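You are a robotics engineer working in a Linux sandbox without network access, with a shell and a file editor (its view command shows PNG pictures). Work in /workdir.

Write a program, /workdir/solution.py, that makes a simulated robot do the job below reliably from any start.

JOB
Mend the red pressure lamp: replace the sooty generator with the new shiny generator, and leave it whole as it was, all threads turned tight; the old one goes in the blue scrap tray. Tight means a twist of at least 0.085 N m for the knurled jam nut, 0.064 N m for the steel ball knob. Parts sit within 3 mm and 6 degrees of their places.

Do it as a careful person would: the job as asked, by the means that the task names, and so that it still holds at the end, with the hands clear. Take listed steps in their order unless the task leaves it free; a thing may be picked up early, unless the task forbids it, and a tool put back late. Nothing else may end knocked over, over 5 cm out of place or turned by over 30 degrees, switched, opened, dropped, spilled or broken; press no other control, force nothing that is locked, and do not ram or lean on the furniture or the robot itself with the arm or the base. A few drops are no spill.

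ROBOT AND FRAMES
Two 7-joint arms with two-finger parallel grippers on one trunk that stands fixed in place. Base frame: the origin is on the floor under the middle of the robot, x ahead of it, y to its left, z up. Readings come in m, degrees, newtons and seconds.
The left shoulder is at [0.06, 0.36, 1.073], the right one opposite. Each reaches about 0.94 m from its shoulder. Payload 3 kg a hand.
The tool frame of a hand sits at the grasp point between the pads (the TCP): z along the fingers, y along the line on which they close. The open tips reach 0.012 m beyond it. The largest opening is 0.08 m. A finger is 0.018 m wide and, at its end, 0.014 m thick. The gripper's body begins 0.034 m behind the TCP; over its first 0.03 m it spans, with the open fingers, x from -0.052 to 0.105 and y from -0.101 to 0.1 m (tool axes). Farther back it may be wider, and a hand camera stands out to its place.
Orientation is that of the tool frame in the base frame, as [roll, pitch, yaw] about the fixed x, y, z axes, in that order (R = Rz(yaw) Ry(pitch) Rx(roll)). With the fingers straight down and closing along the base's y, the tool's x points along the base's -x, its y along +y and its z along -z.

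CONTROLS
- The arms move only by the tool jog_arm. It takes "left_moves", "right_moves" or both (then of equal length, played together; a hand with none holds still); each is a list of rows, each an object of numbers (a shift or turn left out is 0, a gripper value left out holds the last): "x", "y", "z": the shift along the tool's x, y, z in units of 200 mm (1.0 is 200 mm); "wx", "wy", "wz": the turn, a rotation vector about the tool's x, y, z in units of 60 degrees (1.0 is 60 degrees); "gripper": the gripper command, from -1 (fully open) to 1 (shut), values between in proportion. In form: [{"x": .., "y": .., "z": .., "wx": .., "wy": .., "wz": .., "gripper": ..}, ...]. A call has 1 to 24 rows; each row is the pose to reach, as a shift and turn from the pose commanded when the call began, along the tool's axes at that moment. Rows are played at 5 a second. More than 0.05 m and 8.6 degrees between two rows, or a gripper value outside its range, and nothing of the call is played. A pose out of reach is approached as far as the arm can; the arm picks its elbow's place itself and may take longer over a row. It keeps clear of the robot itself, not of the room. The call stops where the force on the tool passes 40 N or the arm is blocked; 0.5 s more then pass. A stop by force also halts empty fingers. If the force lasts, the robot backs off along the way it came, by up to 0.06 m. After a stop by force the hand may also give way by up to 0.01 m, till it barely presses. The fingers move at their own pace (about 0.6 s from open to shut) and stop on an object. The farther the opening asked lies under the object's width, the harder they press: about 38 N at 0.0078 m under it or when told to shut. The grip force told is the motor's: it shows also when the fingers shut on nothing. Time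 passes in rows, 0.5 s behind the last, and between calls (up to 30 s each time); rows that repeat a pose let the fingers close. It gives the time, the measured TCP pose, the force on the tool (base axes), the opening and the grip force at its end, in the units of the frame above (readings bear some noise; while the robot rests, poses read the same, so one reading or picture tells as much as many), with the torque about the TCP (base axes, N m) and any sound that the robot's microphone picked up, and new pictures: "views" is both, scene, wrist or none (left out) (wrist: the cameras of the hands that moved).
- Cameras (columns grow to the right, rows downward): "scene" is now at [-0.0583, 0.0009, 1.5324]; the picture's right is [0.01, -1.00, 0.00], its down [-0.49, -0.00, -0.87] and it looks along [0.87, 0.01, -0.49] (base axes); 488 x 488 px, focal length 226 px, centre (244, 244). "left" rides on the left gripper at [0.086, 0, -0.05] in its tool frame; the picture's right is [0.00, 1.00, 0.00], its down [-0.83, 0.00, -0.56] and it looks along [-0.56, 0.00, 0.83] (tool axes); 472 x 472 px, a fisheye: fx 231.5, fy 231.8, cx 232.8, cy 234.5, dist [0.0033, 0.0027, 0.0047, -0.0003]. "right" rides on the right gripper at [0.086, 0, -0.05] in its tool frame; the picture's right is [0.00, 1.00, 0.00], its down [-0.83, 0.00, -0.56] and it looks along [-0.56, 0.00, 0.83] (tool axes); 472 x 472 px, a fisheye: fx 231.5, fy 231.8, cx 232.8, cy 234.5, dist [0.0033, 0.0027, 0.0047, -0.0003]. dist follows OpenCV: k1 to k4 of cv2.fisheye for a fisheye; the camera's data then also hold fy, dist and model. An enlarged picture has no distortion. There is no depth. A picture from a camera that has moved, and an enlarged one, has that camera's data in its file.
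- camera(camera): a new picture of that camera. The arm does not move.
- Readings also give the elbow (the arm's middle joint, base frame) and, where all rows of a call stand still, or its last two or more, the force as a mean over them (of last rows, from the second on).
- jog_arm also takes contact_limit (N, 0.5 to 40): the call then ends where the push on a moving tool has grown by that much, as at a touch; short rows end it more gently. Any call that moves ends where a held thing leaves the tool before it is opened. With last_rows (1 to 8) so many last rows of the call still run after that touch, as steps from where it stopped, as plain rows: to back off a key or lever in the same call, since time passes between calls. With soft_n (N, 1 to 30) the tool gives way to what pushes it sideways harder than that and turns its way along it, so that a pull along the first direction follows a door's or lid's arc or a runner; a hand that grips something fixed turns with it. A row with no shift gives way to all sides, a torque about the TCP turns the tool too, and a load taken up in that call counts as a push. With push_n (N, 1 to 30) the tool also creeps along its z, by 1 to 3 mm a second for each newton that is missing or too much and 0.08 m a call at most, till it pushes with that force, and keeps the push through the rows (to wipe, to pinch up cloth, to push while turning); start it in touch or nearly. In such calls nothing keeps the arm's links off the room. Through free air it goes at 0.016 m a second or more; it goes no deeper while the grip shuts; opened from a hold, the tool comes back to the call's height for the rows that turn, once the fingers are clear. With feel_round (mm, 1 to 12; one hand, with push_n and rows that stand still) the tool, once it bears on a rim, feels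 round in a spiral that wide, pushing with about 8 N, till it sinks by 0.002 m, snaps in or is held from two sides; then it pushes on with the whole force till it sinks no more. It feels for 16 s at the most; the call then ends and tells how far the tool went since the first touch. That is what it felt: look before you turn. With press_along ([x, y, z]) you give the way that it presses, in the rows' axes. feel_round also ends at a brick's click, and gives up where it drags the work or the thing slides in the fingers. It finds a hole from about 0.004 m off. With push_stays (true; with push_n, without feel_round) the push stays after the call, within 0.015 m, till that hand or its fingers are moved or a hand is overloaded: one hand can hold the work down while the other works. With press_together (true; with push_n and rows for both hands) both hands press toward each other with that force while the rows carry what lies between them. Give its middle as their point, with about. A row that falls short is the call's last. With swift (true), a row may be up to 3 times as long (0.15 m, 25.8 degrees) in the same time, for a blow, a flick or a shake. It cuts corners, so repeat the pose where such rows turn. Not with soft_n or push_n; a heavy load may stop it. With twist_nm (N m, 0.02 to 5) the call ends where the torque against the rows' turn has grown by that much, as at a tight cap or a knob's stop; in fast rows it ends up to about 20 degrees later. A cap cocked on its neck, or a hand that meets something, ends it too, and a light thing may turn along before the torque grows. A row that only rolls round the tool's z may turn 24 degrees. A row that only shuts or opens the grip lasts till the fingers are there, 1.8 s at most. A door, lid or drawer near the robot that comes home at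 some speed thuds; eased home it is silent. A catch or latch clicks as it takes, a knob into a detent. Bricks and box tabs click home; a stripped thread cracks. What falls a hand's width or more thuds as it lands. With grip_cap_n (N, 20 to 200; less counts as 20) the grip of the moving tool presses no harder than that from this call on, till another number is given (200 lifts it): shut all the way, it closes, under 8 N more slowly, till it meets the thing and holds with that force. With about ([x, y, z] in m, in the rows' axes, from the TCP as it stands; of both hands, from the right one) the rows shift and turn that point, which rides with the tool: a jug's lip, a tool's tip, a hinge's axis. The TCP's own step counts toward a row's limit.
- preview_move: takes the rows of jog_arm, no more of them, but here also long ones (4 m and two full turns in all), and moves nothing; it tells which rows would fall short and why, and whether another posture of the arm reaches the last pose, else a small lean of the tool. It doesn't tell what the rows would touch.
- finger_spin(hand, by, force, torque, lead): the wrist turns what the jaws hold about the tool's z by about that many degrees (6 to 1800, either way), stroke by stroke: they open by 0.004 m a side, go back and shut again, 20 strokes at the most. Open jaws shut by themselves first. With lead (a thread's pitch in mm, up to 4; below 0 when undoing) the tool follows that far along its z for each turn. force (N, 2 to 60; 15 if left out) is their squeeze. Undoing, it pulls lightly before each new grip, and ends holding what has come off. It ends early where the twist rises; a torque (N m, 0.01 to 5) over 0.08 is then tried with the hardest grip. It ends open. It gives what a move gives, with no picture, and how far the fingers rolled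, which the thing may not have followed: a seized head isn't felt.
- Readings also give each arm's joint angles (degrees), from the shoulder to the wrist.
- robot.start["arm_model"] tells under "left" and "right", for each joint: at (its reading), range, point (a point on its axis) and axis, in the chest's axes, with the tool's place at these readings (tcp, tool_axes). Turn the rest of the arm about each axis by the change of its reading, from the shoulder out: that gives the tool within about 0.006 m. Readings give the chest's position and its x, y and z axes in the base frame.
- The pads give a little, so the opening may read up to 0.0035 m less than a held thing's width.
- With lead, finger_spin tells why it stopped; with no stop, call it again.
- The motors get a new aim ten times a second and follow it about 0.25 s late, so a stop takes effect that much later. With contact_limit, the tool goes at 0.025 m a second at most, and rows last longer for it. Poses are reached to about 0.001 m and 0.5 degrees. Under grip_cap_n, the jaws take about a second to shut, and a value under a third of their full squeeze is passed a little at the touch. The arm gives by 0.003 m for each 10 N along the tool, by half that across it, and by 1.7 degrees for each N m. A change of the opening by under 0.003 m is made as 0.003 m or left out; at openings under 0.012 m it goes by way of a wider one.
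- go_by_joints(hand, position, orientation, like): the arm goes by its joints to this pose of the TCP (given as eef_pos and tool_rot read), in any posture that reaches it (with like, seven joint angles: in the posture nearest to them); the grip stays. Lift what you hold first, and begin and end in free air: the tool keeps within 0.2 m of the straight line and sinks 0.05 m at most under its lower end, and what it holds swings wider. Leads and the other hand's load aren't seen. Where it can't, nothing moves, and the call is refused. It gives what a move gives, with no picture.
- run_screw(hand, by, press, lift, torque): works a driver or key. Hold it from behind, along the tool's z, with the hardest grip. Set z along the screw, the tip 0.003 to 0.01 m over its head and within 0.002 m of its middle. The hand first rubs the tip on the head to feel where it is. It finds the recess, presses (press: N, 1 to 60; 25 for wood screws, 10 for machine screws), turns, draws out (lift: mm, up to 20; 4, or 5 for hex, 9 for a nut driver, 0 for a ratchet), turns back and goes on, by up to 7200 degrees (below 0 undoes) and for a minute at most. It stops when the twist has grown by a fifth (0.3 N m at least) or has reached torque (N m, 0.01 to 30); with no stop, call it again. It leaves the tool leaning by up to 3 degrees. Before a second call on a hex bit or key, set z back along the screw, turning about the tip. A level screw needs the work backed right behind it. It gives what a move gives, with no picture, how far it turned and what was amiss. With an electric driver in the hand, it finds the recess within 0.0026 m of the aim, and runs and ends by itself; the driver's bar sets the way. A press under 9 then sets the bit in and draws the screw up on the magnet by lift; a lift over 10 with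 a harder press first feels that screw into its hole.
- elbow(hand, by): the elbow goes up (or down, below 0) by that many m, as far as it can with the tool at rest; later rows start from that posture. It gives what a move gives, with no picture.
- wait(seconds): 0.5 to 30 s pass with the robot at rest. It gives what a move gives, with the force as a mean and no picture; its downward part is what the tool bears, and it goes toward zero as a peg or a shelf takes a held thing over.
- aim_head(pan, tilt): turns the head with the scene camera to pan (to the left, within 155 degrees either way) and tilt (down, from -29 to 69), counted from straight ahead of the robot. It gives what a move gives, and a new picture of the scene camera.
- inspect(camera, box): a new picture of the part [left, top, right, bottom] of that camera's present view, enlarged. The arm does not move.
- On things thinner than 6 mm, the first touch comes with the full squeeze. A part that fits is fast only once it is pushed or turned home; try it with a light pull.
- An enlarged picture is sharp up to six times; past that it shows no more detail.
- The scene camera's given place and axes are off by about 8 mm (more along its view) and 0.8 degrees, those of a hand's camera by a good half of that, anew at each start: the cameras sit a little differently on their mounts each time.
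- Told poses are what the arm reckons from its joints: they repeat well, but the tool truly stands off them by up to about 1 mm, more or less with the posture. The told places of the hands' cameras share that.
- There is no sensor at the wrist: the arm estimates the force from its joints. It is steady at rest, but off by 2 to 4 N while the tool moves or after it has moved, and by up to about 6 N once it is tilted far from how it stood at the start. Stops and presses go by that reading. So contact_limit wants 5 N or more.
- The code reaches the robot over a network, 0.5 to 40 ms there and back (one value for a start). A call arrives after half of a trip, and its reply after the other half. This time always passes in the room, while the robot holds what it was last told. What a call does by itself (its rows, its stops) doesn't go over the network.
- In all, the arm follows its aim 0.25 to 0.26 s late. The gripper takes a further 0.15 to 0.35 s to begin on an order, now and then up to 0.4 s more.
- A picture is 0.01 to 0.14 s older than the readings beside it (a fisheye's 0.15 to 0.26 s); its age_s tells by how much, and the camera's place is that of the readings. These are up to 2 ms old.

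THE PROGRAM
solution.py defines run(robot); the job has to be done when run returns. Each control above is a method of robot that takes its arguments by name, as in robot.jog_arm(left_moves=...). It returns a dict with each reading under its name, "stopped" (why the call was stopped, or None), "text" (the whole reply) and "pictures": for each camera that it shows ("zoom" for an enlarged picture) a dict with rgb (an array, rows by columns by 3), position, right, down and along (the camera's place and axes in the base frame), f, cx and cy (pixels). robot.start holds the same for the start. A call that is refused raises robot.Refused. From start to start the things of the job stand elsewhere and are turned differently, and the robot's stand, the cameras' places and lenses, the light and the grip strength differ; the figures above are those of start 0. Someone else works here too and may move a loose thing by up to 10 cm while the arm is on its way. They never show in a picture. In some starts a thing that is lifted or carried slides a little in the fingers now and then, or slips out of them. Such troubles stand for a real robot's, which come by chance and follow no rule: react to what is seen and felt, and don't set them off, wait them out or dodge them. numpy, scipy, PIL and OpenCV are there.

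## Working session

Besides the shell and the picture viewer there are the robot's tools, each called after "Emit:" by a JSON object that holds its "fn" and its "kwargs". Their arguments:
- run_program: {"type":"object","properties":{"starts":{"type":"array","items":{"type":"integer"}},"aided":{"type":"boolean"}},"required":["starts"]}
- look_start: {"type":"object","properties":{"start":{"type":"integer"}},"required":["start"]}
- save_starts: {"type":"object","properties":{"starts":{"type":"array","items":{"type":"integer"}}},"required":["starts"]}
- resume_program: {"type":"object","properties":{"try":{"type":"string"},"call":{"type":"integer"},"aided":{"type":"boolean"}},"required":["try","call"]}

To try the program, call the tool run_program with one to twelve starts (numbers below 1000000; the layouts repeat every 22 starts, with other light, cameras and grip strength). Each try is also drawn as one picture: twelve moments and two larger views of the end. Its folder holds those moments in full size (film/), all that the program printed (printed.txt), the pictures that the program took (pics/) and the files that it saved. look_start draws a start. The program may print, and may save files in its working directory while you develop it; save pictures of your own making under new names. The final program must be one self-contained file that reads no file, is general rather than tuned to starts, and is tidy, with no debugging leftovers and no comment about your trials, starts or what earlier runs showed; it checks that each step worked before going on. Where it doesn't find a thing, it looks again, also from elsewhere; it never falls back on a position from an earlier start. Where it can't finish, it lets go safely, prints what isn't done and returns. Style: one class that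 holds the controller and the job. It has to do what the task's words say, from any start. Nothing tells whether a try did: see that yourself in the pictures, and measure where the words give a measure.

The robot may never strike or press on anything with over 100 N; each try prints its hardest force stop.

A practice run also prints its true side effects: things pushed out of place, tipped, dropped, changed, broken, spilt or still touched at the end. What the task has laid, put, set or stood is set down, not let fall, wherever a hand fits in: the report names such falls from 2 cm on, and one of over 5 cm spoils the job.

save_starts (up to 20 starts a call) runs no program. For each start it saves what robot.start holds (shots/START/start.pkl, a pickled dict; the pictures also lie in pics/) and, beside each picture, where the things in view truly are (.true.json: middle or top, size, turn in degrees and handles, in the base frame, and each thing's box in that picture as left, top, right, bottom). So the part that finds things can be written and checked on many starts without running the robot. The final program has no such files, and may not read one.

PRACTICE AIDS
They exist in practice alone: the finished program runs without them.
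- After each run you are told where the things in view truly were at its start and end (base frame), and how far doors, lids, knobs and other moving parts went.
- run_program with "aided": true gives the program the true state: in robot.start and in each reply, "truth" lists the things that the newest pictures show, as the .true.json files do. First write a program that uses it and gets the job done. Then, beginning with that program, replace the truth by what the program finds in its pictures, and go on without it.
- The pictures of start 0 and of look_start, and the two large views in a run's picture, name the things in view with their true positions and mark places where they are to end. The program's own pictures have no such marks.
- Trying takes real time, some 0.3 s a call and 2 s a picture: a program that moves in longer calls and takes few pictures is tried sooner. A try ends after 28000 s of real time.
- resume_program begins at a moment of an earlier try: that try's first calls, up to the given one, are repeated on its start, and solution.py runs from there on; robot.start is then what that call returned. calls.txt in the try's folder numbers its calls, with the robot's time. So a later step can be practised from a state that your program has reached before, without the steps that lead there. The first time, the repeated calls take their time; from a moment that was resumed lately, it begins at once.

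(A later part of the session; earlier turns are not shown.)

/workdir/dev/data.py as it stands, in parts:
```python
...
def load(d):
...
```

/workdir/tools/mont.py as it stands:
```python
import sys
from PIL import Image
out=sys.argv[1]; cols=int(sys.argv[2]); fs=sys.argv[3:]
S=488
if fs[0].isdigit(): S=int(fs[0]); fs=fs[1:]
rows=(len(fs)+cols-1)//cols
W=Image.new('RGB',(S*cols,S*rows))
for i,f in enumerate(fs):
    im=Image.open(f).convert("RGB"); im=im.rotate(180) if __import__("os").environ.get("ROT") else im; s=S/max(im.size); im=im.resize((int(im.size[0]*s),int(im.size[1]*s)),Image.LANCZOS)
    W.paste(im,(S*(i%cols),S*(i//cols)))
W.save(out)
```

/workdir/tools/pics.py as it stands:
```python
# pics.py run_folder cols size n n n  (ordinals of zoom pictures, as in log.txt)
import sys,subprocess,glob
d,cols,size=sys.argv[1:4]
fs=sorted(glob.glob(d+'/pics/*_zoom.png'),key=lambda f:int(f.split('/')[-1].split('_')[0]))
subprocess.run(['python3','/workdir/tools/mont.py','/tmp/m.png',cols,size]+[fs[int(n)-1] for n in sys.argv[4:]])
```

Emit:
{"fn": "run_program", "kwargs": {"starts": [0,1,5,15,13,2,4,8,9,11,12,14], "aided": true}}

```text
start 0: the program ran to its end; ended at 38 s after 31 calls; force stops 0; side effects: none; picture: runs/042_start0/film.png
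truly, at the start (base frame, m): shiny generator middle [0.695, 0.025, 0.877], turned -90.0 degrees; preheater cup middle [0.728, 0.16, 0.984], turned -90.0 degrees; dusty glass globe middle [0.755, 0.16, 0.995], turned -90.0 degrees; red enamel hood middle [0.755, 0.16, 1.064], turned -90.0 degrees; knurled jam nut middle [0.728, 0.16, 0.963], turned -90.0 degrees; tarnished burner middle [0.742, 0.16, 1.024], turned -90.0 degrees; steel ball knob middle [0.755, 0.16, 1.103], turned -90.0 degrees; scrap top [0.81, -0.045, 0.836], turned -90.0 degrees
truly, at the end (base frame, m): shiny generator middle [0.695, 0.025, 0.877], turned -90.0 degrees; preheater cup middle [0.728, 0.16, 0.984], turned -90.0 degrees; dusty glass globe middle [0.755, 0.16, 0.995], turned -90.0 degrees; red enamel hood middle [0.755, 0.16, 1.064], turned -90.0 degrees; knurled jam nut middle [0.728, 0.16, 0.963], turned -90.0 degrees; tarnished burner middle [0.742, 0.16, 1.024], turned -90.0 degrees; steel ball knob middle [0.755, 0.16, 1.103], turned -90.0 degrees; scrap top [0.81, -0.045, 0.836], turned -90.0 degrees; red lamp fount middle [0.754, 0.16, 0.896], turned -90.0 degrees; filler cap middle [0.963, 0.197, 0.968], turned -90.0 degrees; looped generator tube middle [1.03, 0.196, 1.069], turned -90.0 degrees; lantern mantle middle [1.051, 0.181, 1.088], turned -90.0 degrees; lantern mantle middle [1.051, 0.224, 1.089], turned -90.0 degrees; repair board middle [0.755, 0.16, 0.833], turned -90.0 degrees; fuel valve wheel middle [1.054, 0.124, 0.989], turned to 0.0 degrees (shut 0.0, open 180.0); blue scrap tray middle [0.81, -0.045, 0.843], turned -90.0 degrees
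truly, parts that move: fuel valve wheel turns from 0 (shut) to 180 (open) degrees: 0 at the start, 0 to 0 on the way, 0 at the end; lantern bail turns from 0 (shut) to 160 (open) degrees: -0 at the start, -0 to -0 on the way, -0 at the end; generator jam nut turns from 0 (shut) to 1440 (open) degrees: 0 at the start, 0 to 0 on the way, 0 at the end
calls 31 t 38.3

start 1: the program ran to its end; ended at 39 s after 31 calls; force stops 0; side effects: none; picture: runs/042_start1/film.png
truly, at the start (base frame, m): shiny generator middle [0.695, 0.075, 0.877], turned -90.0 degrees; preheater cup middle [0.728, 0.21, 0.984], turned -90.0 degrees; dusty glass globe middle [0.755, 0.21, 0.995], turned -90.0 degrees; red enamel hood middle [0.755, 0.21, 1.064], turned -90.0 degrees; knurled jam nut middle [0.728, 0.21, 0.963], turned -90.0 degrees; tarnished burner middle [0.742, 0.21, 1.024], turned -90.0 degrees; steel ball knob middle [0.755, 0.21, 1.103], turned -90.0 degrees; scrap top [0.783, 0.054, 0.836], turned 91.0 degrees
truly, at the end (base frame, m): shiny generator middle [0.695, 0.075, 0.877], turned -90.0 degrees; preheater cup middle [0.728, 0.21, 0.984], turned -90.0 degrees; dusty glass globe middle [0.755, 0.21, 0.995], turned -90.0 degrees; red enamel hood middle [0.755, 0.21, 1.064], turned -90.0 degrees; knurled jam nut middle [0.728, 0.21, 0.963], turned -90.0 degrees; tarnished burner middle [0.742, 0.21, 1.024], turned -90.0 degrees; steel ball knob middle [0.755, 0.21, 1.103], turned -90.0 degrees; scrap top [0.783, 0.054, 0.836], turned 91.0 degrees; red lamp fount middle [0.754, 0.21, 0.896], turned -90.0 degrees; filler cap middle [0.963, 0.247, 0.968], turned -90.0 degrees; looped generator tube middle [1.03, 0.246, 1.069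], turned -90.0 degrees; lantern mantle middle [1.051, 0.23, 1.088], turned -90.0 degrees; repair board middle [0.755, 0.21, 0.833], turned -90.0 degrees; lantern mantle middle [1.051, 0.274, 1.089], turned -90.0 degrees; blue scrap tray middle [0.783, 0.054, 0.843], turned 91.0 degrees; lantern bail middle [1.07, 0.208, 1.003], turned to -0.0 degrees (shut 0.0, open 160.0)
truly, parts that move: lantern bail turns from 0 (shut) to 160 (open) degrees: -0 at the start, -0 to -0 on the way, -0 at the end; generator jam nut turns from 0 (shut) to 1440 (open) degrees: 0 at the start, 0 to 0 on the way, 0 at the end; fuel valve wheel turns from 0 (shut) to 180 (open) degrees: 0 at the start, 0 to 0 on the way, 0 at the end
calls 31 t 38.5

start 5: the program ran to its end; ended at 38 s after 31 calls; force stops 0; side effects: none; picture: runs/042_start5/film.png
truly, at the start (base frame, m): shiny generator middle [0.695, 0.025, 0.877], turned -90.0 degrees; preheater cup middle [0.728, 0.16, 0.984], turned -90.0 degrees; dusty glass globe middle [0.755, 0.16, 0.995], turned -90.0 degrees; red enamel hood middle [0.755, 0.16, 1.064], turned -90.0 degrees; steel ball knob middle [0.755, 0.16, 1.103], turned -90.0 degrees; scrap top [0.718, -0.069, 0.836], turned -47.0 degrees
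truly, at the end (base frame, m): shiny generator middle [0.695, 0.025, 0.877], turned -90.0 degrees; preheater cup middle [0.728, 0.16, 0.984], turned -90.0 degrees; dusty glass globe middle [0.755, 0.16, 0.995], turned -90.0 degrees; red enamel hood middle [0.755, 0.16, 1.064], turned -90.0 degrees; knurled jam nut middle [0.728, 0.16, 0.963], turned -90.0 degrees; tarnished burner middle [0.742, 0.16, 1.024], turned -90.0 degrees; steel ball knob middle [0.755, 0.16, 1.103], turned -90.0 degrees; scrap top [0.718, -0.069, 0.836], turned -47.0 degrees; red lamp fount middle [0.754, 0.16, 0.896], turned -90.0 degrees; filler cap middle [0.963, 0.197, 0.968], turned -90.0 degrees; looped generator tube middle [1.03, 0.196, 1.069], turned -90.0 degrees; lantern mantle middle [1.051, 0.181, 1.088], turned -90.0 degrees; lantern mantle middle [1.051, 0.224, 1.089], turned -90.0 degrees; repair board middle [0.755, 0.16, 0.833], turned -90.0 degrees; blue scrap tray middle [0.718, -0.069, 0.843], turned -47.0 degrees; lantern bail middle [1.07, 0.158, 1.003], turned to -0.0 degrees (shut 0.0, open 160.0)
truly, parts that move: lantern bail turns from 0 (shut) to 160 (open) degrees: -0 at the start, -0 to -0 on the way, -0 at the end; generator jam nut turns from 0 (shut) to 1440 (open) degrees: 0 at the start, 0 to 0 on the way, 0 at the end; fuel valve wheel turns from 0 (shut) to 180 (open) degrees: 0 at the start, 0 to 0 on the way, 0 at the end
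calls 31 t 38.5

start 15: the program ran to its end; ended at 38 s after 31 calls; force stops 0; side effects: none; picture: runs/042_start15/film.png
truly, at the start (base frame, m): shiny generator middle [0.695, 0.025, 0.877], turned -90.0 degrees; preheater cup middle [0.728, 0.16, 0.984], turned -90.0 degrees; dusty glass globe middle [0.755, 0.16, 0.995], turned -90.0 degrees; red enamel hood middle [0.755, 0.16, 1.064], turned -90.0 degrees; knurled jam nut middle [0.728, 0.16, 0.963], turned -90.0 degrees; tarnished burner middle [0.742, 0.16, 1.024], turned -90.0 degrees; steel ball knob middle [0.755, 0.16, 1.103], turned -90.0 degrees; sooty generator middle [0.728, 0.16, 0.989], turned -90.0 degrees; scrap top [0.81, -0.045, 0.836], turned -90.0 degrees
truly, at the end (base frame, m): shiny generator middle [0.695, 0.025, 0.877], turned -90.0 degrees; preheater cup middle [0.728, 0.16, 0.984], turned -90.0 degrees; dusty glass globe middle [0.755, 0.16, 0.995], turned -90.0 degrees; red enamel hood middle [0.755, 0.16, 1.064], turned -90.0 degrees; knurled jam nut middle [0.728, 0.16, 0.963], turned -90.0 degrees; tarnished burner middle [0.742, 0.16, 1.024], turned -90.0 degrees; steel ball knob middle [0.755, 0.16, 1.103], turned -90.0 degrees; sooty generator middle [0.728, 0.16, 0.989], turned -90.0 degrees; scrap top [0.81, -0.045, 0.836], turned -90.0 degrees; red lamp fount middle [0.754, 0.16, 0.896], turned -90.0 degrees; filler cap middle [0.963, 0.197, 0.968], turned -90.0 degrees; looped generator tube middle [1.03, 0.196, 1.069], turned -90.0 degrees; lantern mantle middle [1.051, 0.18, 1.088], turned -90.0 degrees; repair board middle [0.755, 0.16, 0.833], turned -90.0 degrees; lantern mantle middle [1.051, 0.224, 1.089], turned -90.0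 degrees; blue scrap tray middle [0.81, -0.045, 0.843], turned -90.0 degrees
truly, parts that move: fuel valve wheel turns from 0 (shut) to 180 (open) degrees: 0 at the start, 0 to 0 on the way, 0 at the end; lantern bail turns from 0 (shut) to 160 (open) degrees: -0 at the start, -0 to -0 on the way, -0 at the end; generator jam nut turns from 0 (shut) to 1440 (open) degrees: 0 at the start, 0 to 0 on the way, 0 at the end
calls 31 t 38.2

start 13: the program ran to its end; ended at 39 s after 31 calls; force stops 0; side effects: none; picture: runs/042_start13/film.png
truly, at the start (base frame, m): shiny generator middle [0.695, -0.025, 0.877], turned -90.0 degrees; preheater cup middle [0.728, 0.11, 0.984], turned -90.0 degrees; dusty glass globe middle [0.755, 0.11, 0.995], turned -90.0 degrees; red enamel hood middle [0.755, 0.11, 1.064], turned -90.0 degrees; knurled jam nut middle [0.728, 0.11, 0.963], turned -90.0 degrees; tarnished burner middle [0.742, 0.11, 1.024], turned -90.0 degrees; steel ball knob middle [0.755, 0.11, 1.103], turned -90.0 degrees; scrap top [0.81, -0.095, 0.836], turned -90.0 degrees
truly, at the end (base frame, m): shiny generator middle [0.695, -0.025, 0.877], turned -90.0 degrees; preheater cup middle [0.728, 0.11, 0.984], turned -90.0 degrees; dusty glass globe middle [0.755, 0.11, 0.995], turned -90.0 degrees; red enamel hood middle [0.755, 0.11, 1.064], turned -90.0 degrees; knurled jam nut middle [0.728, 0.11, 0.963], turned -90.0 degrees; tarnished burner middle [0.742, 0.11, 1.024], turned -90.0 degrees; steel ball knob middle [0.755, 0.11, 1.103], turned -90.0 degrees; scrap top [0.81, -0.095, 0.836], turned -90.0 degrees; red lamp fount middle [0.754, 0.11, 0.896], turned -90.0 degrees; filler cap middle [0.963,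 0.147, 0.968], turned -90.0 degrees; looped generator tube middle [1.03, 0.146, 1.069], turned -90.0 degrees; lantern mantle middle [1.051, 0.13, 1.088], turned -90.0 degrees; repair board middle [0.755, 0.11, 0.833], turned -90.0 degrees; lantern mantle middle [1.051, 0.174, 1.089], turned -90.0 degrees; fuel valve wheel middle [1.054, 0.073, 0.989], turned to 0.0 degrees (shut 0.0, open 180.0); blue scrap tray middle [0.81, -0.095, 0.843], turned -90.0 degrees
truly, parts that move: lantern bail turns from 0 (shut) to 160 (open) degrees: -0 at the start, -0 to -0 on the way, -0 at the end; generator jam nut turns from 0 (shut) to 1440 (open) degrees: 0 at the start, 0 to 0 on the way, 0 at the end; fuel valve wheel turns from 0 (shut) to 180 (open) degrees: 0 at the start, 0 to 0 on the way, 0 at the end
calls 31 t 38.8

start 2: the program ran to its end; ended at 39 s after 31 calls; force stops 0; side effects: none; picture: runs/042_start2/film.png
truly, at the start (base frame, m): shiny generator middle [0.695, -0.025, 0.877], turned -90.0 degrees; preheater cup middle [0.728, 0.11, 0.984], turned -90.0 degrees; dusty glass globe middle [0.755, 0.11, 0.995], turned -90.0 degrees; red enamel hood middle [0.755, 0.11, 1.064], turned -90.0 degrees; knurled jam nut middle [0.728, 0.11, 0.963], turned -90.0 degrees; tarnished burner middle [0.742, 0.11, 1.024], turned -90.0 degrees; steel ball knob middle [0.755, 0.11, 1.103], turned -90.0 degrees; sooty generator middle [0.728, 0.11, 0.989], turned -90.0 degrees; scrap top [0.761, -0.067, 0.836], turned 93.0 degrees
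truly, at the end (base frame, m): shiny generator middle [0.695, -0.025, 0.877], turned -90.0 degrees; preheater cup middle [0.728, 0.11, 0.984], turned -90.0 degrees; dusty glass globe middle [0.755, 0.11, 0.995], turned -90.0 degrees; red enamel hood middle [0.755, 0.11, 1.064], turned -90.0 degrees; knurled jam nut middle [0.728, 0.11, 0.963], turned -90.0 degrees; tarnished burner middle [0.742, 0.11, 1.024], turned -90.0 degrees; steel ball knob middle [0.755, 0.11, 1.103], turned -90.0 degrees; sooty generator middle [0.728, 0.11, 0.989], turned -90.0 degrees; scrap top [0.761, -0.067, 0.836], turned 93.0 degrees; red lamp fount middle [0.754, 0.11, 0.896], turned -90.0 degrees; filler cap middle [0.963, 0.147, 0.968], turned -90.0 degrees; looped generator tube middle [1.03, 0.146, 1.069], turned -90.0 degrees; lantern mantle middle [1.051, 0.131, 1.088], turned -90.0 degrees; repair board middle [0.755, 0.11, 0.833], turned -90.0 degrees; lantern mantle middle [1.051, 0.174, 1.089], turned -90.0 degrees; blue scrap tray middle [0.761, -0.067, 0.843], turned 93.0 degrees
truly, parts that move: fuel valve wheel turns from 0 (shut) to 180 (open) degrees: 0 at the start, 0 to 0 on the way, 0 at the end; lantern bail turns from 0 (shut) to 160 (open) degrees: -0 at the start, -0 to -0 on the way, -0 at the end; generator jam nut turns from 0 (shut) to 1440 (open) degrees: 0 at the start, 0 to 0 on the way, 0 at the end
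calls 31 t 38.5

start 4: the program ran to its end; ended at 36 s after 31 calls; force stops 0; side effects: none; picture: runs/042_start4/film.png
truly, at the start (base frame, m): shiny generator middle [0.595, -0.025, 0.877], turned -90.0 degrees; preheater cup middle [0.628, 0.11, 0.984], turned -90.0 degrees; dusty glass globe middle [0.655, 0.11, 0.995], turned -90.0 degrees; red enamel hood middle [0.655, 0.11, 1.064], turned -90.0 degrees; knurled jam nut middle [0.628, 0.11, 0.963], turned -90.0 degrees; tarnished burner middle [0.642, 0.11, 1.024], turned -90.0 degrees; steel ball knob middle [0.655, 0.11, 1.103], turned -90.0 degrees; scrap top [0.71, -0.095, 0.836], turned -90.0 degrees
truly, at the end (base frame, m): shiny generator middle [0.595, -0.025, 0.877], turned -90.0 degrees; preheater cup middle [0.628, 0.11, 0.984], turned -90.0 degrees; dusty glass globe middle [0.655, 0.11, 0.995], turned -90.0 degrees; red enamel hood middle [0.655, 0.11, 1.064], turned -90.0 degrees; knurled jam nut middle [0.628, 0.11, 0.963], turned -90.0 degrees; tarnished burner middle [0.642, 0.11, 1.024], turned -90.0 degrees; steel ball knob middle [0.655, 0.11, 1.103], turned -90.0 degrees; scrap top [0.71, -0.095, 0.836], turned -90.0 degrees; red lamp fount middle [0.654, 0.11, 0.896], turned -90.0 degrees; filler cap middle [0.863, 0.147, 0.968], turned -90.0 degrees; looped generator tube middle [0.93, 0.146, 1.069], turned -90.0 degrees; lantern mantle middle [0.951, 0.131, 1.088], turned -90.0 degrees; lantern mantle middle [0.951, 0.174, 1.089], turned -90.0 degrees; repair board middle [0.655, 0.11, 0.833], turned -90.0 degrees; fuel valve wheel middle [0.954, 0.074, 0.989], turned to 0.0 degrees (shut 0.0, open 180.0); blue scrap tray middle [0.71,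 -0.095, 0.843], turned -90.0 degrees
truly, parts that move: lantern bail turns from 0 (shut) to 160 (open) degrees: -0 at the start, -0 to -0 on the way, -0 at the end; generator jam nut turns from 0 (shut) to 1440 (open) degrees: 0 at the start, 0 to 0 on the way, 0 at the end; fuel valve wheel turns from 0 (shut) to 180 (open) degrees: 0 at the start, 0 to 0 on the way, 0 at the end
calls 31 t 36.1

start 8: the program ran to its end; ended at 39 s after 31 calls; force stops 0; side effects: none; picture: runs/042_start8/film.png
truly, at the start (base frame, m): shiny generator middle [0.595, -0.125, 0.877], turned -90.0 degrees; preheater cup middle [0.628, 0.01, 0.984], turned -90.0 degrees; dusty glass globe middle [0.655, 0.01, 0.995], turned -90.0 degrees; red enamel hood middle [0.655, 0.01, 1.064], turned -90.0 degrees; knurled jam nut middle [0.628, 0.01, 0.963], turned -90.0 degrees; steel ball knob middle [0.655, 0.01, 1.103], turned -90.0 degrees; scrap top [0.639, -0.212, 0.836], turned 155.0 degrees; red lamp fount middle [0.654, 0.01, 0.896], turned -90.0 degrees; lantern mantle middle [0.951, 0.074, 1.089], turned -90.0 degrees; looped generator tube middle [0.93, 0.046, 1.069], turned -90.0 degrees
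truly, at the end (base frame, m): shiny generator middle [0.595, -0.125, 0.877], turned -90.0 degrees; preheater cup middle [0.628, 0.01, 0.984], turned -90.0 degrees; dusty glass globe middle [0.655, 0.01, 0.995], turned -90.0 degrees; red enamel hood middle [0.655, 0.01, 1.064], turned -90.0 degrees; knurled jam nut middle [0.628, 0.01, 0.963], turned -90.0 degrees; tarnished burner middle [0.642, 0.01, 1.024], turned -90.0 degrees; steel ball knob middle [0.655, 0.01, 1.103], turned -90.0 degrees; scrap top [0.639, -0.212, 0.836], turned 155.0 degrees; red lamp fount middle [0.654, 0.01, 0.896], turned -90.0 degrees; blue scrap tray middle [0.639, -0.212, 0.843], turned 155.0 degrees; filler cap middle [0.863, 0.047, 0.968], turned -90.0 degrees; looped generator tube middle [0.93, 0.046, 1.069], turned -90.0 degrees; lantern mantle middle [0.951, 0.031, 1.088], turned -90.0 degrees; repair board middle [0.655, 0.01, 0.833], turned -90.0 degrees; lantern mantle middle [0.951, 0.074, 1.089], turned -90.0 degrees; fuel valve wheel middle [0.954, -0.026, 0.989], turned to 0.0 degrees (shut 0.0, open 180.0)
truly, parts that move: fuel valve wheel turns from 0 (shut) to 180 (open) degrees: 0 at the start, 0 to 0 on the way, 0 at the end; lantern bail turns from 0 (shut) to 160 (open) degrees: -0 at the start, -0 to -0 on the way, -0 at the end; generator jam nut turns from 0 (shut) to 1440 (open) degrees: 0 at the start, 0 to 0 on the way, 0 at the end
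calls 31 t 38.9

start 9: the program ran to its end; ended at 37 s after 31 calls; force stops 0; side effects: none; picture: runs/042_start9/film.png
truly, at the start (base frame, m): shiny generator middle [0.695, 0.025, 0.877], turned -90.0 degrees; preheater cup middle [0.728, 0.16, 0.984], turned -90.0 degrees; dusty glass globe middle [0.755, 0.16, 0.995], turned -90.0 degrees; red enamel hood middle [0.755, 0.16, 1.064], turned -90.0 degrees; knurled jam nut middle [0.728, 0.16, 0.963], turned -90.0 degrees; tarnished burner middle [0.742, 0.16, 1.024], turned -90.0 degrees; steel ball knob middle [0.755, 0.16, 1.103], turned -90.0 degrees; scrap top [0.81, -0.045, 0.836], turned -90.0 degrees
truly, at the end (base frame, m): shiny generator middle [0.695, 0.025, 0.877], turned -90.0 degrees; preheater cup middle [0.728, 0.16, 0.984], turned -90.0 degrees; dusty glass globe middle [0.755, 0.16, 0.995], turned -90.0 degrees; red enamel hood middle [0.755, 0.16, 1.064], turned -90.0 degrees; knurled jam nut middle [0.728, 0.16, 0.963], turned -90.0 degrees; tarnished burner middle [0.742, 0.16, 1.024], turned -90.0 degrees; steel ball knob middle [0.755, 0.16, 1.103], turned -90.0 degrees; scrap top [0.81, -0.045, 0.836], turned -90.0 degrees; red lamp fount middle [0.754, 0.16, 0.896], turned -90.0 degrees; filler cap middle [0.963, 0.197, 0.968], turned -90.0 degrees; looped generator tube middle [1.03, 0.196, 1.069], turned -90.0 degrees; lantern mantle middle [1.051, 0.18, 1.088], turned -90.0 degrees; repair board middle [0.755, 0.16, 0.833], turned -90.0 degrees; lantern mantle middle [1.051, 0.224, 1.089], turned -90.0 degrees; blue scrap tray middle [0.81, -0.045, 0.843], turned -90.0 degrees; lantern bail middle [1.07, 0.158, 1.003], turned to -0.0 degrees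 (shut 0.0, open 160.0)
truly, parts that move: lantern bail turns from 0 (shut) to 160 (open) degrees: -0 at the start, -0 to -0 on the way, -0 at the end; generator jam nut turns from 0 (shut) to 1440 (open) degrees: 0 at the start, 0 to 0 on the way, 0 at the end; fuel valve wheel turns from 0 (shut) to 180 (open) degrees: 0 at the start, 0 to 0 on the way, 0 at the end
calls 31 t 37.5

start 11: the program ran to its end; ended at 37 s after 31 calls; force stops 0; side effects: none; picture: runs/042_start11/film.png
truly, at the start (base frame, m): shiny generator middle [0.695, 0.025, 0.877], turned -90.0 degrees; preheater cup middle [0.728, 0.16, 0.984], turned -90.0 degrees; dusty glass globe middle [0.755, 0.16, 0.995], turned -90.0 degrees; red enamel hood middle [0.755, 0.16, 1.064], turned -90.0 degrees; knurled jam nut middle [0.728, 0.16, 0.963], turned -90.0 degrees; tarnished burner middle [0.742, 0.16, 1.024], turned -90.0 degrees; steel ball knob middle [0.755, 0.16, 1.103], turned -90.0 degrees; scrap top [0.706, -0.051, 0.836], turned 7.0 degrees
truly, at the end (base frame, m): shiny generator middle [0.695, 0.025, 0.877], turned -90.0 degrees; preheater cup middle [0.728, 0.16, 0.984], turned -90.0 degrees; dusty glass globe middle [0.755, 0.16, 0.995], turned -90.0 degrees; red enamel hood middle [0.755, 0.16, 1.064], turned -90.0 degrees; knurled jam nut middle [0.728, 0.16, 0.963], turned -90.0 degrees; tarnished burner middle [0.742, 0.16, 1.024], turned -90.0 degrees; steel ball knob middle [0.755, 0.16, 1.103], turned -90.0 degrees; scrap top [0.706, -0.051, 0.836], turned 7.0 degrees; red lamp fount middle [0.754, 0.16, 0.896], turned -90.0 degrees; filler cap middle [0.963, 0.197, 0.968], turned -90.0 degrees; looped generator tube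 middle [1.03, 0.196, 1.069], turned -90.0 degrees; lantern mantle middle [1.051, 0.18, 1.088], turned -90.0 degrees; lantern mantle middle [1.051, 0.224, 1.089], turned -90.0 degrees; repair board middle [0.755, 0.16, 0.833], turned -90.0 degrees; blue scrap tray middle [0.706, -0.051, 0.843], turned 7.0 degrees; lantern bail middle [1.07, 0.158, 1.003], turned to -0.0 degrees (shut 0.0, open 160.0)
truly, parts that move: lantern bail turns from 0 (shut) to 160 (open) degrees: -0 at the start, -0 to -0 on the way, -0 at the end; generator jam nut turns from 0 (shut) to 1440 (open) degrees: 0 at the start, 0 to 0 on the way, 0 at the end; fuel valve wheel turns from 0 (shut) to 180 (open) degrees: 0 at the start, 0 to 0 on the way, 0 at the end
calls 31 t 37.0

start 12: the program ran to its end; ended at 38 s after 31 calls; force stops 0; side effects: none; picture: runs/042_start12/film.png
truly, at the start (base frame, m): shiny generator middle [0.695, 0.025, 0.877], turned -90.0 degrees; preheater cup middle [0.728, 0.16, 0.984], turned -90.0 degrees; dusty glass globe middle [0.755, 0.16, 0.995], turned -90.0 degrees; red enamel hood middle [0.755, 0.16, 1.064], turned -90.0 degrees; knurled jam nut middle [0.728, 0.16, 0.963], turned -90.0 degrees; tarnished burner middle [0.742, 0.16, 1.024], turned -90.0 degrees; steel ball knob middle [0.755, 0.16, 1.103], turned -90.0 degrees; scrap top [0.693, -0.069, 0.836], turned -66.0 degrees
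truly, at the end (base frame, m): shiny generator middle [0.695, 0.025, 0.877], turned -90.0 degrees; preheater cup middle [0.728, 0.16, 0.984], turned -90.0 degrees; dusty glass globe middle [0.755, 0.16, 0.995], turned -90.0 degrees; red enamel hood middle [0.755, 0.16, 1.064], turned -90.0 degrees; knurled jam nut middle [0.728, 0.16, 0.963], turned -90.0 degrees; tarnished burner middle [0.742, 0.16, 1.024], turned -90.0 degrees; steel ball knob middle [0.755, 0.16, 1.103], turned -90.0 degrees; scrap top [0.693, -0.069, 0.836], turned -66.0 degrees; red lamp fount middle [0.754, 0.16, 0.896], turned -90.0 degrees; filler cap middle [0.963, 0.197, 0.968], turned -90.0 degrees; looped generator tube middle [1.03, 0.196, 1.069], turned -90.0 degrees; lantern mantle middle [1.051, 0.181, 1.088], turned -90.0 degrees; repair board middle [0.755, 0.16, 0.833], turned -90.0 degrees; lantern mantle middle [1.051, 0.224, 1.089], turned -90.0 degrees; blue scrap tray middle [0.693, -0.069, 0.843], turned -66.0 degrees; lantern bail middle [1.07, 0.158, 1.003], turned to -0.0 degrees (shut 0.0, open 160.0)
truly, parts that move: fuel valve wheel turns from 0 (shut) to 180 (open) degrees: 0 at the start, 0 to 0 on the way, 0 at the end; lantern bail turns from 0 (shut) to 160 (open) degrees: -0 at the start, -0 to -0 on the way, -0 at the end; generator jam nut turns from 0 (shut) to 1440 (open) degrees: 0 at the start, 0 to 0 on the way, 0 at the end
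calls 31 t 38.4

start 14: the program ran to its end; ended at 39 s after 31 calls; force stops 0; side effects: none; picture: runs/042_start14/film.png
truly, at the start (base frame, m): shiny generator middle [0.645, -0.075, 0.877], turned -90.0 degrees; preheater cup middle [0.678, 0.06, 0.984], turned -90.0 degrees; dusty glass globe middle [0.705, 0.06, 0.995], turned -90.0 degrees; red enamel hood middle [0.705, 0.06, 1.064], turned -90.0 degrees; knurled jam nut middle [0.678, 0.06, 0.963], turned -90.0 degrees; steel ball knob middle [0.705, 0.06, 1.103], turned -90.0 degrees; scrap top [0.76, -0.145, 0.836], turned -90.0 degrees
truly, at the end (base frame, m): shiny generator middle [0.645, -0.075, 0.877], turned -90.0 degrees; preheater cup middle [0.678, 0.06, 0.984], turned -90.0 degrees; dusty glass globe middle [0.705, 0.06, 0.995], turned -90.0 degrees; red enamel hood middle [0.705, 0.06, 1.064], turned -90.0 degrees; knurled jam nut middle [0.678, 0.06, 0.963], turned -90.0 degrees; tarnished burner middle [0.692, 0.06, 1.024], turned -90.0 degrees; steel ball knob middle [0.705, 0.06, 1.103], turned -90.0 degrees; scrap top [0.76, -0.145, 0.836], turned -90.0 degrees; red lamp fount middle [0.704, 0.06, 0.896], turned -90.0 degrees; filler cap middle [0.913, 0.097, 0.968], turned -90.0 degrees; looped generator tube middle [0.98, 0.096, 1.069], turned -90.0 degrees; lantern mantle middle [1.001, 0.081, 1.088], turned -90.0 degrees; repair board middle [0.705, 0.06, 0.833], turned -90.0 degrees; lantern mantle middle [1.001, 0.124, 1.089], turned -90.0 degrees; fuel valve wheel middle [1.004, 0.024, 0.989], turned to 0.0 degrees (shut 0.0, open 180.0); blue scrap tray middle [0.76, -0.145, 0.843], turned -90.0 degrees
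truly, parts that move: fuel valve wheel turns from 0 (shut) to 180 (open) degrees: 0 at the start, 0 to 0 on the way, 0 at the end; lantern bail turns from 0 (shut) to 160 (open) degrees: -0 at the start, -0 to -0 on the way, -0 at the end; generator jam nut turns from 0 (shut) to 1440 (open) degrees: 0 at the start, 0 to 0 on the way, 0 at the end
calls 31 t 39.3
```

```bash
cd /workdir; for d in runs/042_*; do grep "   hood\|board" $d/log.txt | cut -c1-150 | sed 's/np.float64//g'; done | head -40
```

```text
   hood 7 3 [-3.2, 1.2, 8.0] [(0.73, 1.05), (0.73, 1.05), (0.39, 0.93), (0.35, 0.87), (0.23, 0.59), (0.23, 0.39), (0.22, 0.4), (0.22, 0.4), (0.22, -0.
   hood 10 1 [-2.0, 1.1, 8.5] [(0.82, 1.05), (0.81, 1.05), (0.49, 1.16), (0.31, 1.08)] cpu 0.7
   see 31 pic 12 board  [-3.4, -0.7, 0.0] sup 0.87 moved [-3.4, -0.7, 0.0] yaw -0.2 err [-2.3, -0.6, -0.3] true yaw 0.0 tilt 0
   hood 7 3 [-0.9, -6.4, -3.0] [(0.7, 1.04), (0.39, 0.93), (0.36, 1.02), (0.3, 0.85), (0.26, 0.65), (0.26, 0.36), (0.26, -0.31), (0.25, 0.64), (0.23, 
   hood 10 1 [0.7, -5.2, -4.6] [(0.81, 1.03), (0.81, 1.03), (0.47, 1.15), (0.33, 1.08)] cpu 0.7
   see 31 pic 12 board  [-1.4, -0.8, 0.0] sup 0.92 moved [-1.4, -0.8, 0.0] yaw 0.1 err [-0.2, -1.0, -0.3] true yaw 0.0 tilt 0
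   hood 7 3 [-5.9, -5.9, 6.4] [(0.75, 1.04), (0.74, 1.05), (0.39, 0.94), (0.33, 0.87), (0.32, 0.23), (0.29, 0.55), (0.27, 0.67), (0.24, 0.42), (0.22, 
   hood 10 1 [-4.8, -5.4, 4.7] [(0.84, 1.04), (0.84, 1.04), (0.5, 1.16), (0.3, 1.09)] cpu 0.7
   see 31 pic 12 board  [-2.1, -1.7, 0.0] sup 0.90 moved [-2.1, -1.7, 0.0] yaw -0.0 err [-1.0, -1.6, -0.2] true yaw 0.0 tilt 0
   hood 7 3 [-4.7, 0.8, 0.7] [(0.77, 1.04), (0.47, 1.03), (0.37, 0.92), (0.32, 0.86), (0.26, 0.16), (0.23, 0.59), (0.23, -0.31), (0.22, 0.56), (0.22, 
   hood 10 1 [-3.7, 0.5, 0.2] [(0.86, 1.04), (0.85, 1.04), (0.48, 1.15), (0.3, 1.09)] cpu 0.7
   see 31 pic 12 board  [-1.4, -1.1, 0.0] sup 0.84 moved [-1.4, -1.1, 0.0] yaw -0.1 err [-0.8, -1.9, 0.2] true yaw 0.0 tilt 0
   hood 7 3 [8.2, 8.3, -1.8] [(0.73, 1.04), (0.73, 1.04), (0.4, 0.92), (0.34, 0.83), (0.25, 0.65), (0.25, 0.65), (0.24, 0.65), (0.24, 0.38), (0.23, -0
   hood 10 1 [9.1, 7.1, -2.7] [(0.75, 1.04), (0.75, 1.03), (0.51, 1.15), (0.31, 1.07)] cpu 0.7
   see 31 pic 12 board  [-1.6, -1.0, 0.0] sup 0.87 moved [-1.6, -1.0, 0.0] yaw -0.4 err [-0.4, -1.3, 0.5] true yaw 0.0 tilt 0
   hood 7 3 [1.3, 3.1, -3.5] [(0.82, 1.03), (0.81, 1.04), (0.81, 1.03), (0.41, 0.93), (0.4, 0.93), (0.31, 0.86), (0.31, 0.85), (0.31, 0.53), (0.29, 0.
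   hood 10 1 [1.3, 2.7, -3.8] [(0.87, 1.03), (0.87, 1.03), (0.49, 1.15), (0.31, 1.07)] cpu 0.7
   see 31 pic 12 board  [-0.9, -1.5, 0.0] sup 0.89 moved [-0.9, -1.5, 0.0] yaw 0.1 err [0.4, -1.3, 0.9] true yaw 0.0 tilt 0
   hood 7 3 [0.6, 1.3, -0.1] [(0.77, 1.04), (0.38, 0.92), (0.37, 0.2), (0.36, 0.96), (0.33, 0.84), (0.28, 0.66), (0.28, 0.53), (0.27, 0.5), (0.26, 0.3
   hood 10 1 [1.2, 0.7, 0.4] [(0.82, 1.04), (0.82, 1.04), (0.47, 1.15), (0.34, 1.08)] cpu 0.7
   see 31 pic 12 board  [-1.8, -1.8, 0.0] sup 0.88 moved [-1.8, -1.8, 0.0] yaw -0.1 err [-0.4, -2.3, 0.7] true yaw 0.0 tilt 0
   hood 7 3 [-2.7, -2.9, -1.7] [(0.78, 1.04), (0.75, 1.04), (0.4, 0.92), (0.34, 0.84), (0.28, 0.68), (0.25, 0.65), (0.24, 0.38), (0.24, -0.28), (0.23,
   hood 10 1 [-3.3, -2.3, -0.1] [(0.82, 1.04), (0.82, 1.04), (0.46, 1.15), (0.39, -1.06), (0.35, -1.98), (0.34, -1.49), (0.3, 1.1), (0.28, -1.47), (0.
   see 31 pic 12 board  [-1.5, -2.4, 0.0] sup 0.92 moved [-1.5, -2.4, 0.0] yaw 0.0 err [-0.1, -2.3, -0.0] true yaw 0.0 tilt 0
   hood 7 3 [-5.6, -3.8, 2.9] [(0.8, 1.04), (0.37, 0.97), (0.34, 1.02), (0.34, 0.87), (0.29, 0.5), (0.28, 0.15), (0.25, 0.36), (0.22, 0.63), (0.19, 0.
   hood 10 1 [-5.4, -3.9, 2.4] [(0.82, 1.04), (0.82, 1.04), (0.36, 1.08), (0.32, 1.16)] cpu 0.7
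   see 31 pic 12 board  [-0.8, -0.6, 0.0] sup 0.89 moved [-0.8, -0.6, 0.0] yaw -0.0 err [0.3, -0.7, -0.4] true yaw 0.0 tilt 0
   hood 7 3 [-0.1, -2.6, 4.4] [(0.78, 1.04), (0.39, 0.93), (0.36, 0.96), (0.32, 0.86), (0.31, 0.17), (0.27, 0.64), (0.27, 0.51), (0.24, 0.56), (0.23, 
   hood 10 1 [0.8, -1.7, 4.3] [(0.85, 1.04), (0.85, 1.04), (0.48, 1.16), (0.31, 1.09)] cpu 0.7
   see 31 pic 12 board  [-1.1, -1.6, 0.0] sup 0.87 moved [-1.1, -1.6, 0.0] yaw -0.1 err [0.1, -1.7, 0.0] true yaw 0.0 tilt 0
   hood 7 3 [-10.3, -5.2, 1.4] [(0.82, 1.04), (0.8, 1.04), (0.42, 0.95), (0.42, 0.9), (0.38, 0.91), (0.37, 0.96), (0.33, 0.86), (0.3, 0.88), (0.29, 0.
   hood 10 1 [-9.0, -4.9, 1.4] [(0.86, 1.04), (0.86, 1.04), (0.49, 1.15), (0.31, 1.1)] cpu 0.7
   see 31 pic 12 board  [-1.0, -1.1, 0.0] sup 0.88 moved [-1.0, -1.1, 0.0] yaw 0.0 err [-0.8, -2.4, 0.0] true yaw 0.0 tilt 0
   hood 7 3 [0.0, -1.6, -1.7] [(0.74, 1.04), (0.38, 0.96), (0.37, 0.92), (0.33, 0.85), (0.33, 0.21), (0.28, 0.66), (0.27, 0.53), (0.24, 0.4), (0.24, 0
   hood 10 1 [1.1, -1.7, -0.7] [(0.81, 1.04), (0.81, 1.04), (0.45, 1.15), (0.33, 1.08)] cpu 0.7
   see 31 pic 12 board  [-2.7, 0.6, 0.0] sup 0.88 moved [-2.7, 0.6, 0.0] yaw -0.0 err [-1.5, 0.7, 0.2] true yaw 0.0 tilt 0
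```

```bash
cd /workdir; python3 tools/pics.py runs/041_start18 3 472 55 56 61 60 69 72
```

```text
(no output)
```

View /tmp/m.png

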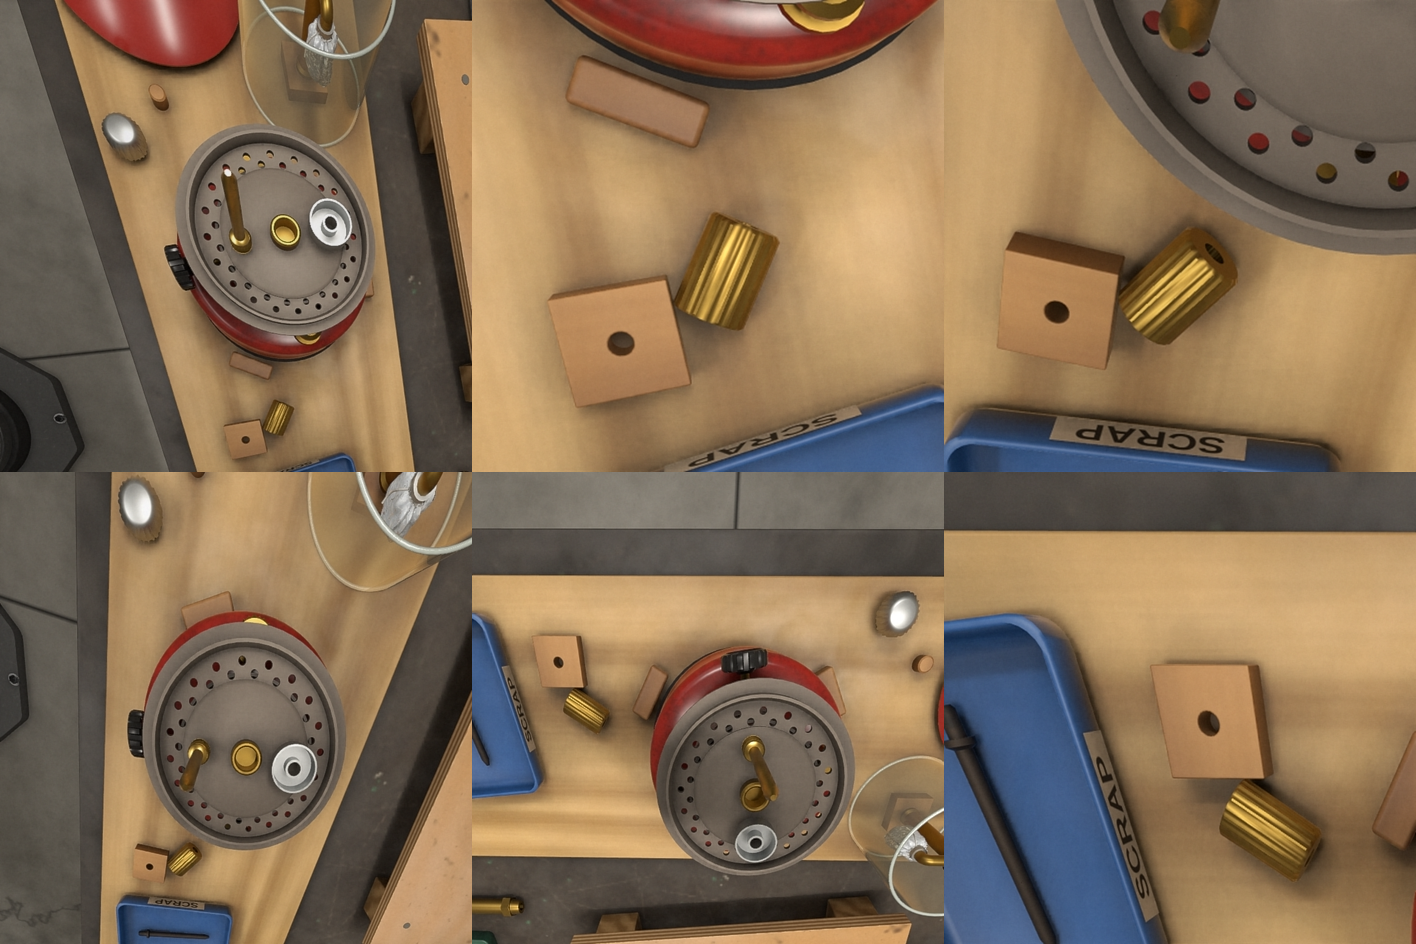

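```bash
cd /workdir; python3 -c "
import json,pickle,glob
for f in glob.glob('shots/8/pics/*.true.json'):
  for t in json.load(open(f))['things']:
    if 'foot_top_z' in t and t['foot_top_z'][0]<.84: print(t['name'],t['centre'],t['size'],t['foot_top_z'])
s=pickle.load(open('shots/0/start.pkl','rb'))
print([j['range'] for j in s['arm_model']['left']['joints']] if 'joints' in s['arm_model']['left'] else s['arm_model']['left'])
"; sed -n 22,31p runs/041_start6/log.txt | cut -c1-210; grep -h "^[0-9]* [0-9.]* go_b" runs/041*/log.txt | cut -c1-150 | head -5; grep -h "tray" runs/041*/log.txt | cut -c1-190 | head -12
```

```text
shiny generator [0.595, -0.125, 0.877] [0.01, 0.01, 0.082] [0.836, 0.918]
red lamp fount [0.654, 0.01, 0.896] [0.14, 0.141, 0.124] [0.834, 0.958]
shiny generator [0.595, -0.125, 0.877] [0.01, 0.01, 0.082] [0.836, 0.918]
red lamp fount [0.654, 0.01, 0.896] [0.14, 0.141, 0.124] [0.834, 0.958]
shiny generator [0.595, -0.125, 0.877] [0.01, 0.01, 0.082] [0.836, 0.918]
red lamp fount [0.654, 0.01, 0.896] [0.14, 0.141, 0.124] [0.834, 0.958]
{'at': [3.54, -8.55, -1.17, 85.2, -0.17, 103.37, 2.34], 'range': [[-164.0, 164.0], [-99.0, 99.0], [-164.0, 164.0], [6.0, 174.0], [-164.0, 164.0], [-33.0, 179.0], [-209.0, 119.0]], 'point': [[0.06, 0.36, 0.0], [0.06, 0.36, 0.0], [0.0131, 0.3629, 0.3125], [0.0946, 0.3595, 0.3247], [0.449, 0.3453, 0.4937], [0.449, 0.3453, 0.4937], [0.5368, 0.3417, 0.3866]], 'axis': [[0.0, 0.0, -1.0], [0.0618, 0.9981, 0.0], [0.1483, -0.0092, -0.9889], [0.0415, 0.9991, -0.003], [-0.9722, 0.0397, -0.2308], [0.0408, 0.9992, -0.0001], [0.0005, 0.0001, 1.0]], 'slides': [False, False, False, False, False, False, False], 'tcp': [0.5368, 0.3417, 0.2866], 'tool_axes': [[-1.0, -0.0001, 0.0005], [-0.0001, 1.0, -0.0001], [-0.0005, -0.0001, -1.0]]}
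   see 29 pic 9 knob  [-0.0, 0.4, 260.0] sup 0.62 moved [-0.0, 0.4, 0.0]  err [0.0, 0.2, -0.1] true yaw 0.0 tilt 0
30 36.8 jog_ l 1  [-0.6, 0.3, 299.2] 0 F [-1, 0, 2] op 40.2 0 q [3, 22, 30, 82, -11, 78, 33] 
31 38.4 jog_ l 1 {'contact_limit': 7} [-0.1, 0.4, 275.2] 0 F [0, -1, 2] op 40.2 0 q [3, 22, 29, 86, -11, 75, 33] 
32 39.1 jog_ l 1  [-0.0, 0.5, 275.7] 0 F [0, -1, 2] op 40.2 0 q [3, 22, 29, 86, -11, 75, 33] 
33 101.4 fing l 0 {'by': -1080, 'lead': -1.0} [-0.0, -0.2, 277.1] 70 F [0, -2, 1] op 38.6 0 q [22, 21, 6, 85, -3, 76, 98] 
34 176.2 fing l 0 {'by': -1080, 'lead': -1.0} [-0.0, -0.0, 279.1] 69 F [0, 0, 1] op 38.6 0 q [26, 20, 1, 85, 0, 75, 96] 
35 221.3 fing l 0 {'by': -1080, 'lead': -1.0} [-0.2, 0.4, 285.4] 69 F [0, -1, 0] op 24.6 19 q [26, 20, 1, 85, 0, 75, 96] STOP it has come off its thread and is still held
36 222.1 jog_ l 1 {'grip_cap_n': 25} [-0.2, 0.4, 285.4] 69 F [0, -1, 0] op 24.6 19 q [26, 20, 1, 85, 0, 75, 96] 
37 223.6 jog_ l 5 {'contact_limit': 12} [-0.2, 0.6, 306.3] 69 F [0, -1, 0] op 24.6 18 q [26, 20, 1, 82, 0, 78, 96] 
38 224.2 jog_ l 1  [-0.3, 0.6, 306.1] 69 F [0, -1, 0] op 24.6 19 q [26, 20, 1, 82, 0, 78, 96] 
291 635.7 go_b l 0  [-140.4, 129.3, 360.3] -60 F [0, 2, -1] op 31.0 0 q [17, 1, -5, 100, 0, 79, -48] 
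653 1274.2 go_b l 0  [-140.2, 129.1, 359.7] -60 F [0, -2, -1] op 37.8 0 q [16, -10, 9, 112, 1, 78, -36] 
   tray 297 pic 38 ([52.2, -208.0, 18.0], 89, np.float64(0.0), np.float64(0.007)) {'name': 'scrap', 'top': [0.76, -0.045, 0.836], 'size': [0.119, 0.084], 'yaw': -90.0}
   tray 301 pic 39 ([53.1, -205.4, 18.0], 90, np.float64(0.15), np.float64(0.011)) {'name': 'scrap', 'top': [0.76, -0.045, 0.836], 'size': [0.119, 0.084], 'yaw': -90.0}
   tray 308 pic 40 ([53.4, -206.6, 18.0], 89, np.float64(0.17), np.float64(0.006)) {'name': 'scrap', 'top': [0.76, -0.044, 0.836], 'size': [0.119, 0.084], 'yaw': -90.0}
   tray 310 pic 42 ([57.0, -206.0, 18.0], 90, np.float64(0.001), np.float64(0.008)) {'name': 'scrap', 'top': [0.81, -0.095, 0.836], 'size': [0.119, 0.084], 'yaw': -90.0}
   tray 314 pic 43 ([54.6, -202.4, 18.0], 90, np.float64(0.12), np.float64(0.007)) {'name': 'scrap', 'top': [0.81, -0.095, 0.836], 'size': [0.119, 0.084], 'yaw': -90.0}
   tray 321 pic 44 ([55.1, -203.7, 18.0], 90, np.float64(0.16), np.float64(0.004)) {'name': 'scrap', 'top': [0.81, -0.095, 0.836], 'size': [0.119, 0.084], 'yaw': -90.0}
   tray 297 pic 38 ([48.2, -210.6, 18.0], 90, np.float64(0.001), np.float64(0.006)) {'name': 'scrap', 'top': [0.71, -0.195, 0.836], 'size': [0.119, 0.084], 'yaw': -90.0}
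   tray 301 pic 39 ([57.4, -210.9, 18.0], 90, np.float64(0.181), np.float64(0.005)) {'name': 'scrap', 'top': [0.71, -0.195, 0.836], 'size': [0.119, 0.084], 'yaw': -90.0}
   tray 308 pic 40 ([57.6, -210.5, 18.0], 90, np.float64(0.173), np.float64(0.004)) {'name': 'scrap', 'top': [0.71, -0.195, 0.836], 'size': [0.119, 0.084], 'yaw': -90.0}
   tray 300 pic 39 ([-25.2, -221.3, 18.0], 5, np.float64(0.008), np.float64(0.002)) {'name': 'scrap', 'top': [0.732, -0.108, 0.836], 'size': [0.119, 0.084], 'yaw': -174.0}
   tray 304 pic 40 ([-26.8, -220.6, 18.0], 5, np.float64(0.075), np.float64(0.005)) {'name': 'scrap', 'top': [0.732, -0.108, 0.836], 'size': [0.119, 0.084], 'yaw': -174.0}
   tray 311 pic 41 ([-26.4, -221.1, 18.0], 6, np.float64(0.057), np.float64(0.003)) {'name': 'scrap', 'top': [0.732, -0.108, 0.836], 'size': [0.119, 0.084], 'yaw': -174.0}
```

```bash
cd /workdir; python3 - <<'EOF'
import pickle,glob
log=pickle.load(open('runs/039_start0/log.pkl','rb'))
T=log[-1]['T']
for k,t in T.items():
    if 'foot_top_z' in t and t['foot_top_z'][0]<.84: print(k,t['centre'],t['size'],t['foot_top_z'])
EOF
python3 tools/pics.py runs/041_start10 3 472 38 39 40
```

```text
red lamp fount [0.753, 0.157, 0.896] [0.14, 0.141, 0.124] [0.834, 0.958]
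repair board [0.755, 0.16, 0.833] [0.56, 0.22, 0.026] [0.82, 0.846]
sooty generator [0.805, -0.043, 0.84] [0.01, 0.01, 0.082] [0.832, 0.849]
plywood work stand [1.05, 0.181, 0.852] [0.34, 0.26, 0.065] [0.82, 0.885]
blue scrap tray [0.802, -0.046, 0.843] [0.125, 0.09, 0.022] [0.832, 0.854]
hard foam pad [1.08, 0.422, 0.84] [0.165, 0.19, 0.04] [0.82, 0.86]
lamp repair leaflet [0.746, 0.716, 0.953] [0.42, 0.193, 0.265] [0.82, 1.085]
brass hand pump [0.93, -0.13, 0.83] [0.02, 0.024, 0.12] [0.82, 0.84]
long gas lighter [0.986, -0.233, 0.829] [0.226, 0.027, 0.019] [0.82, 0.839]
```

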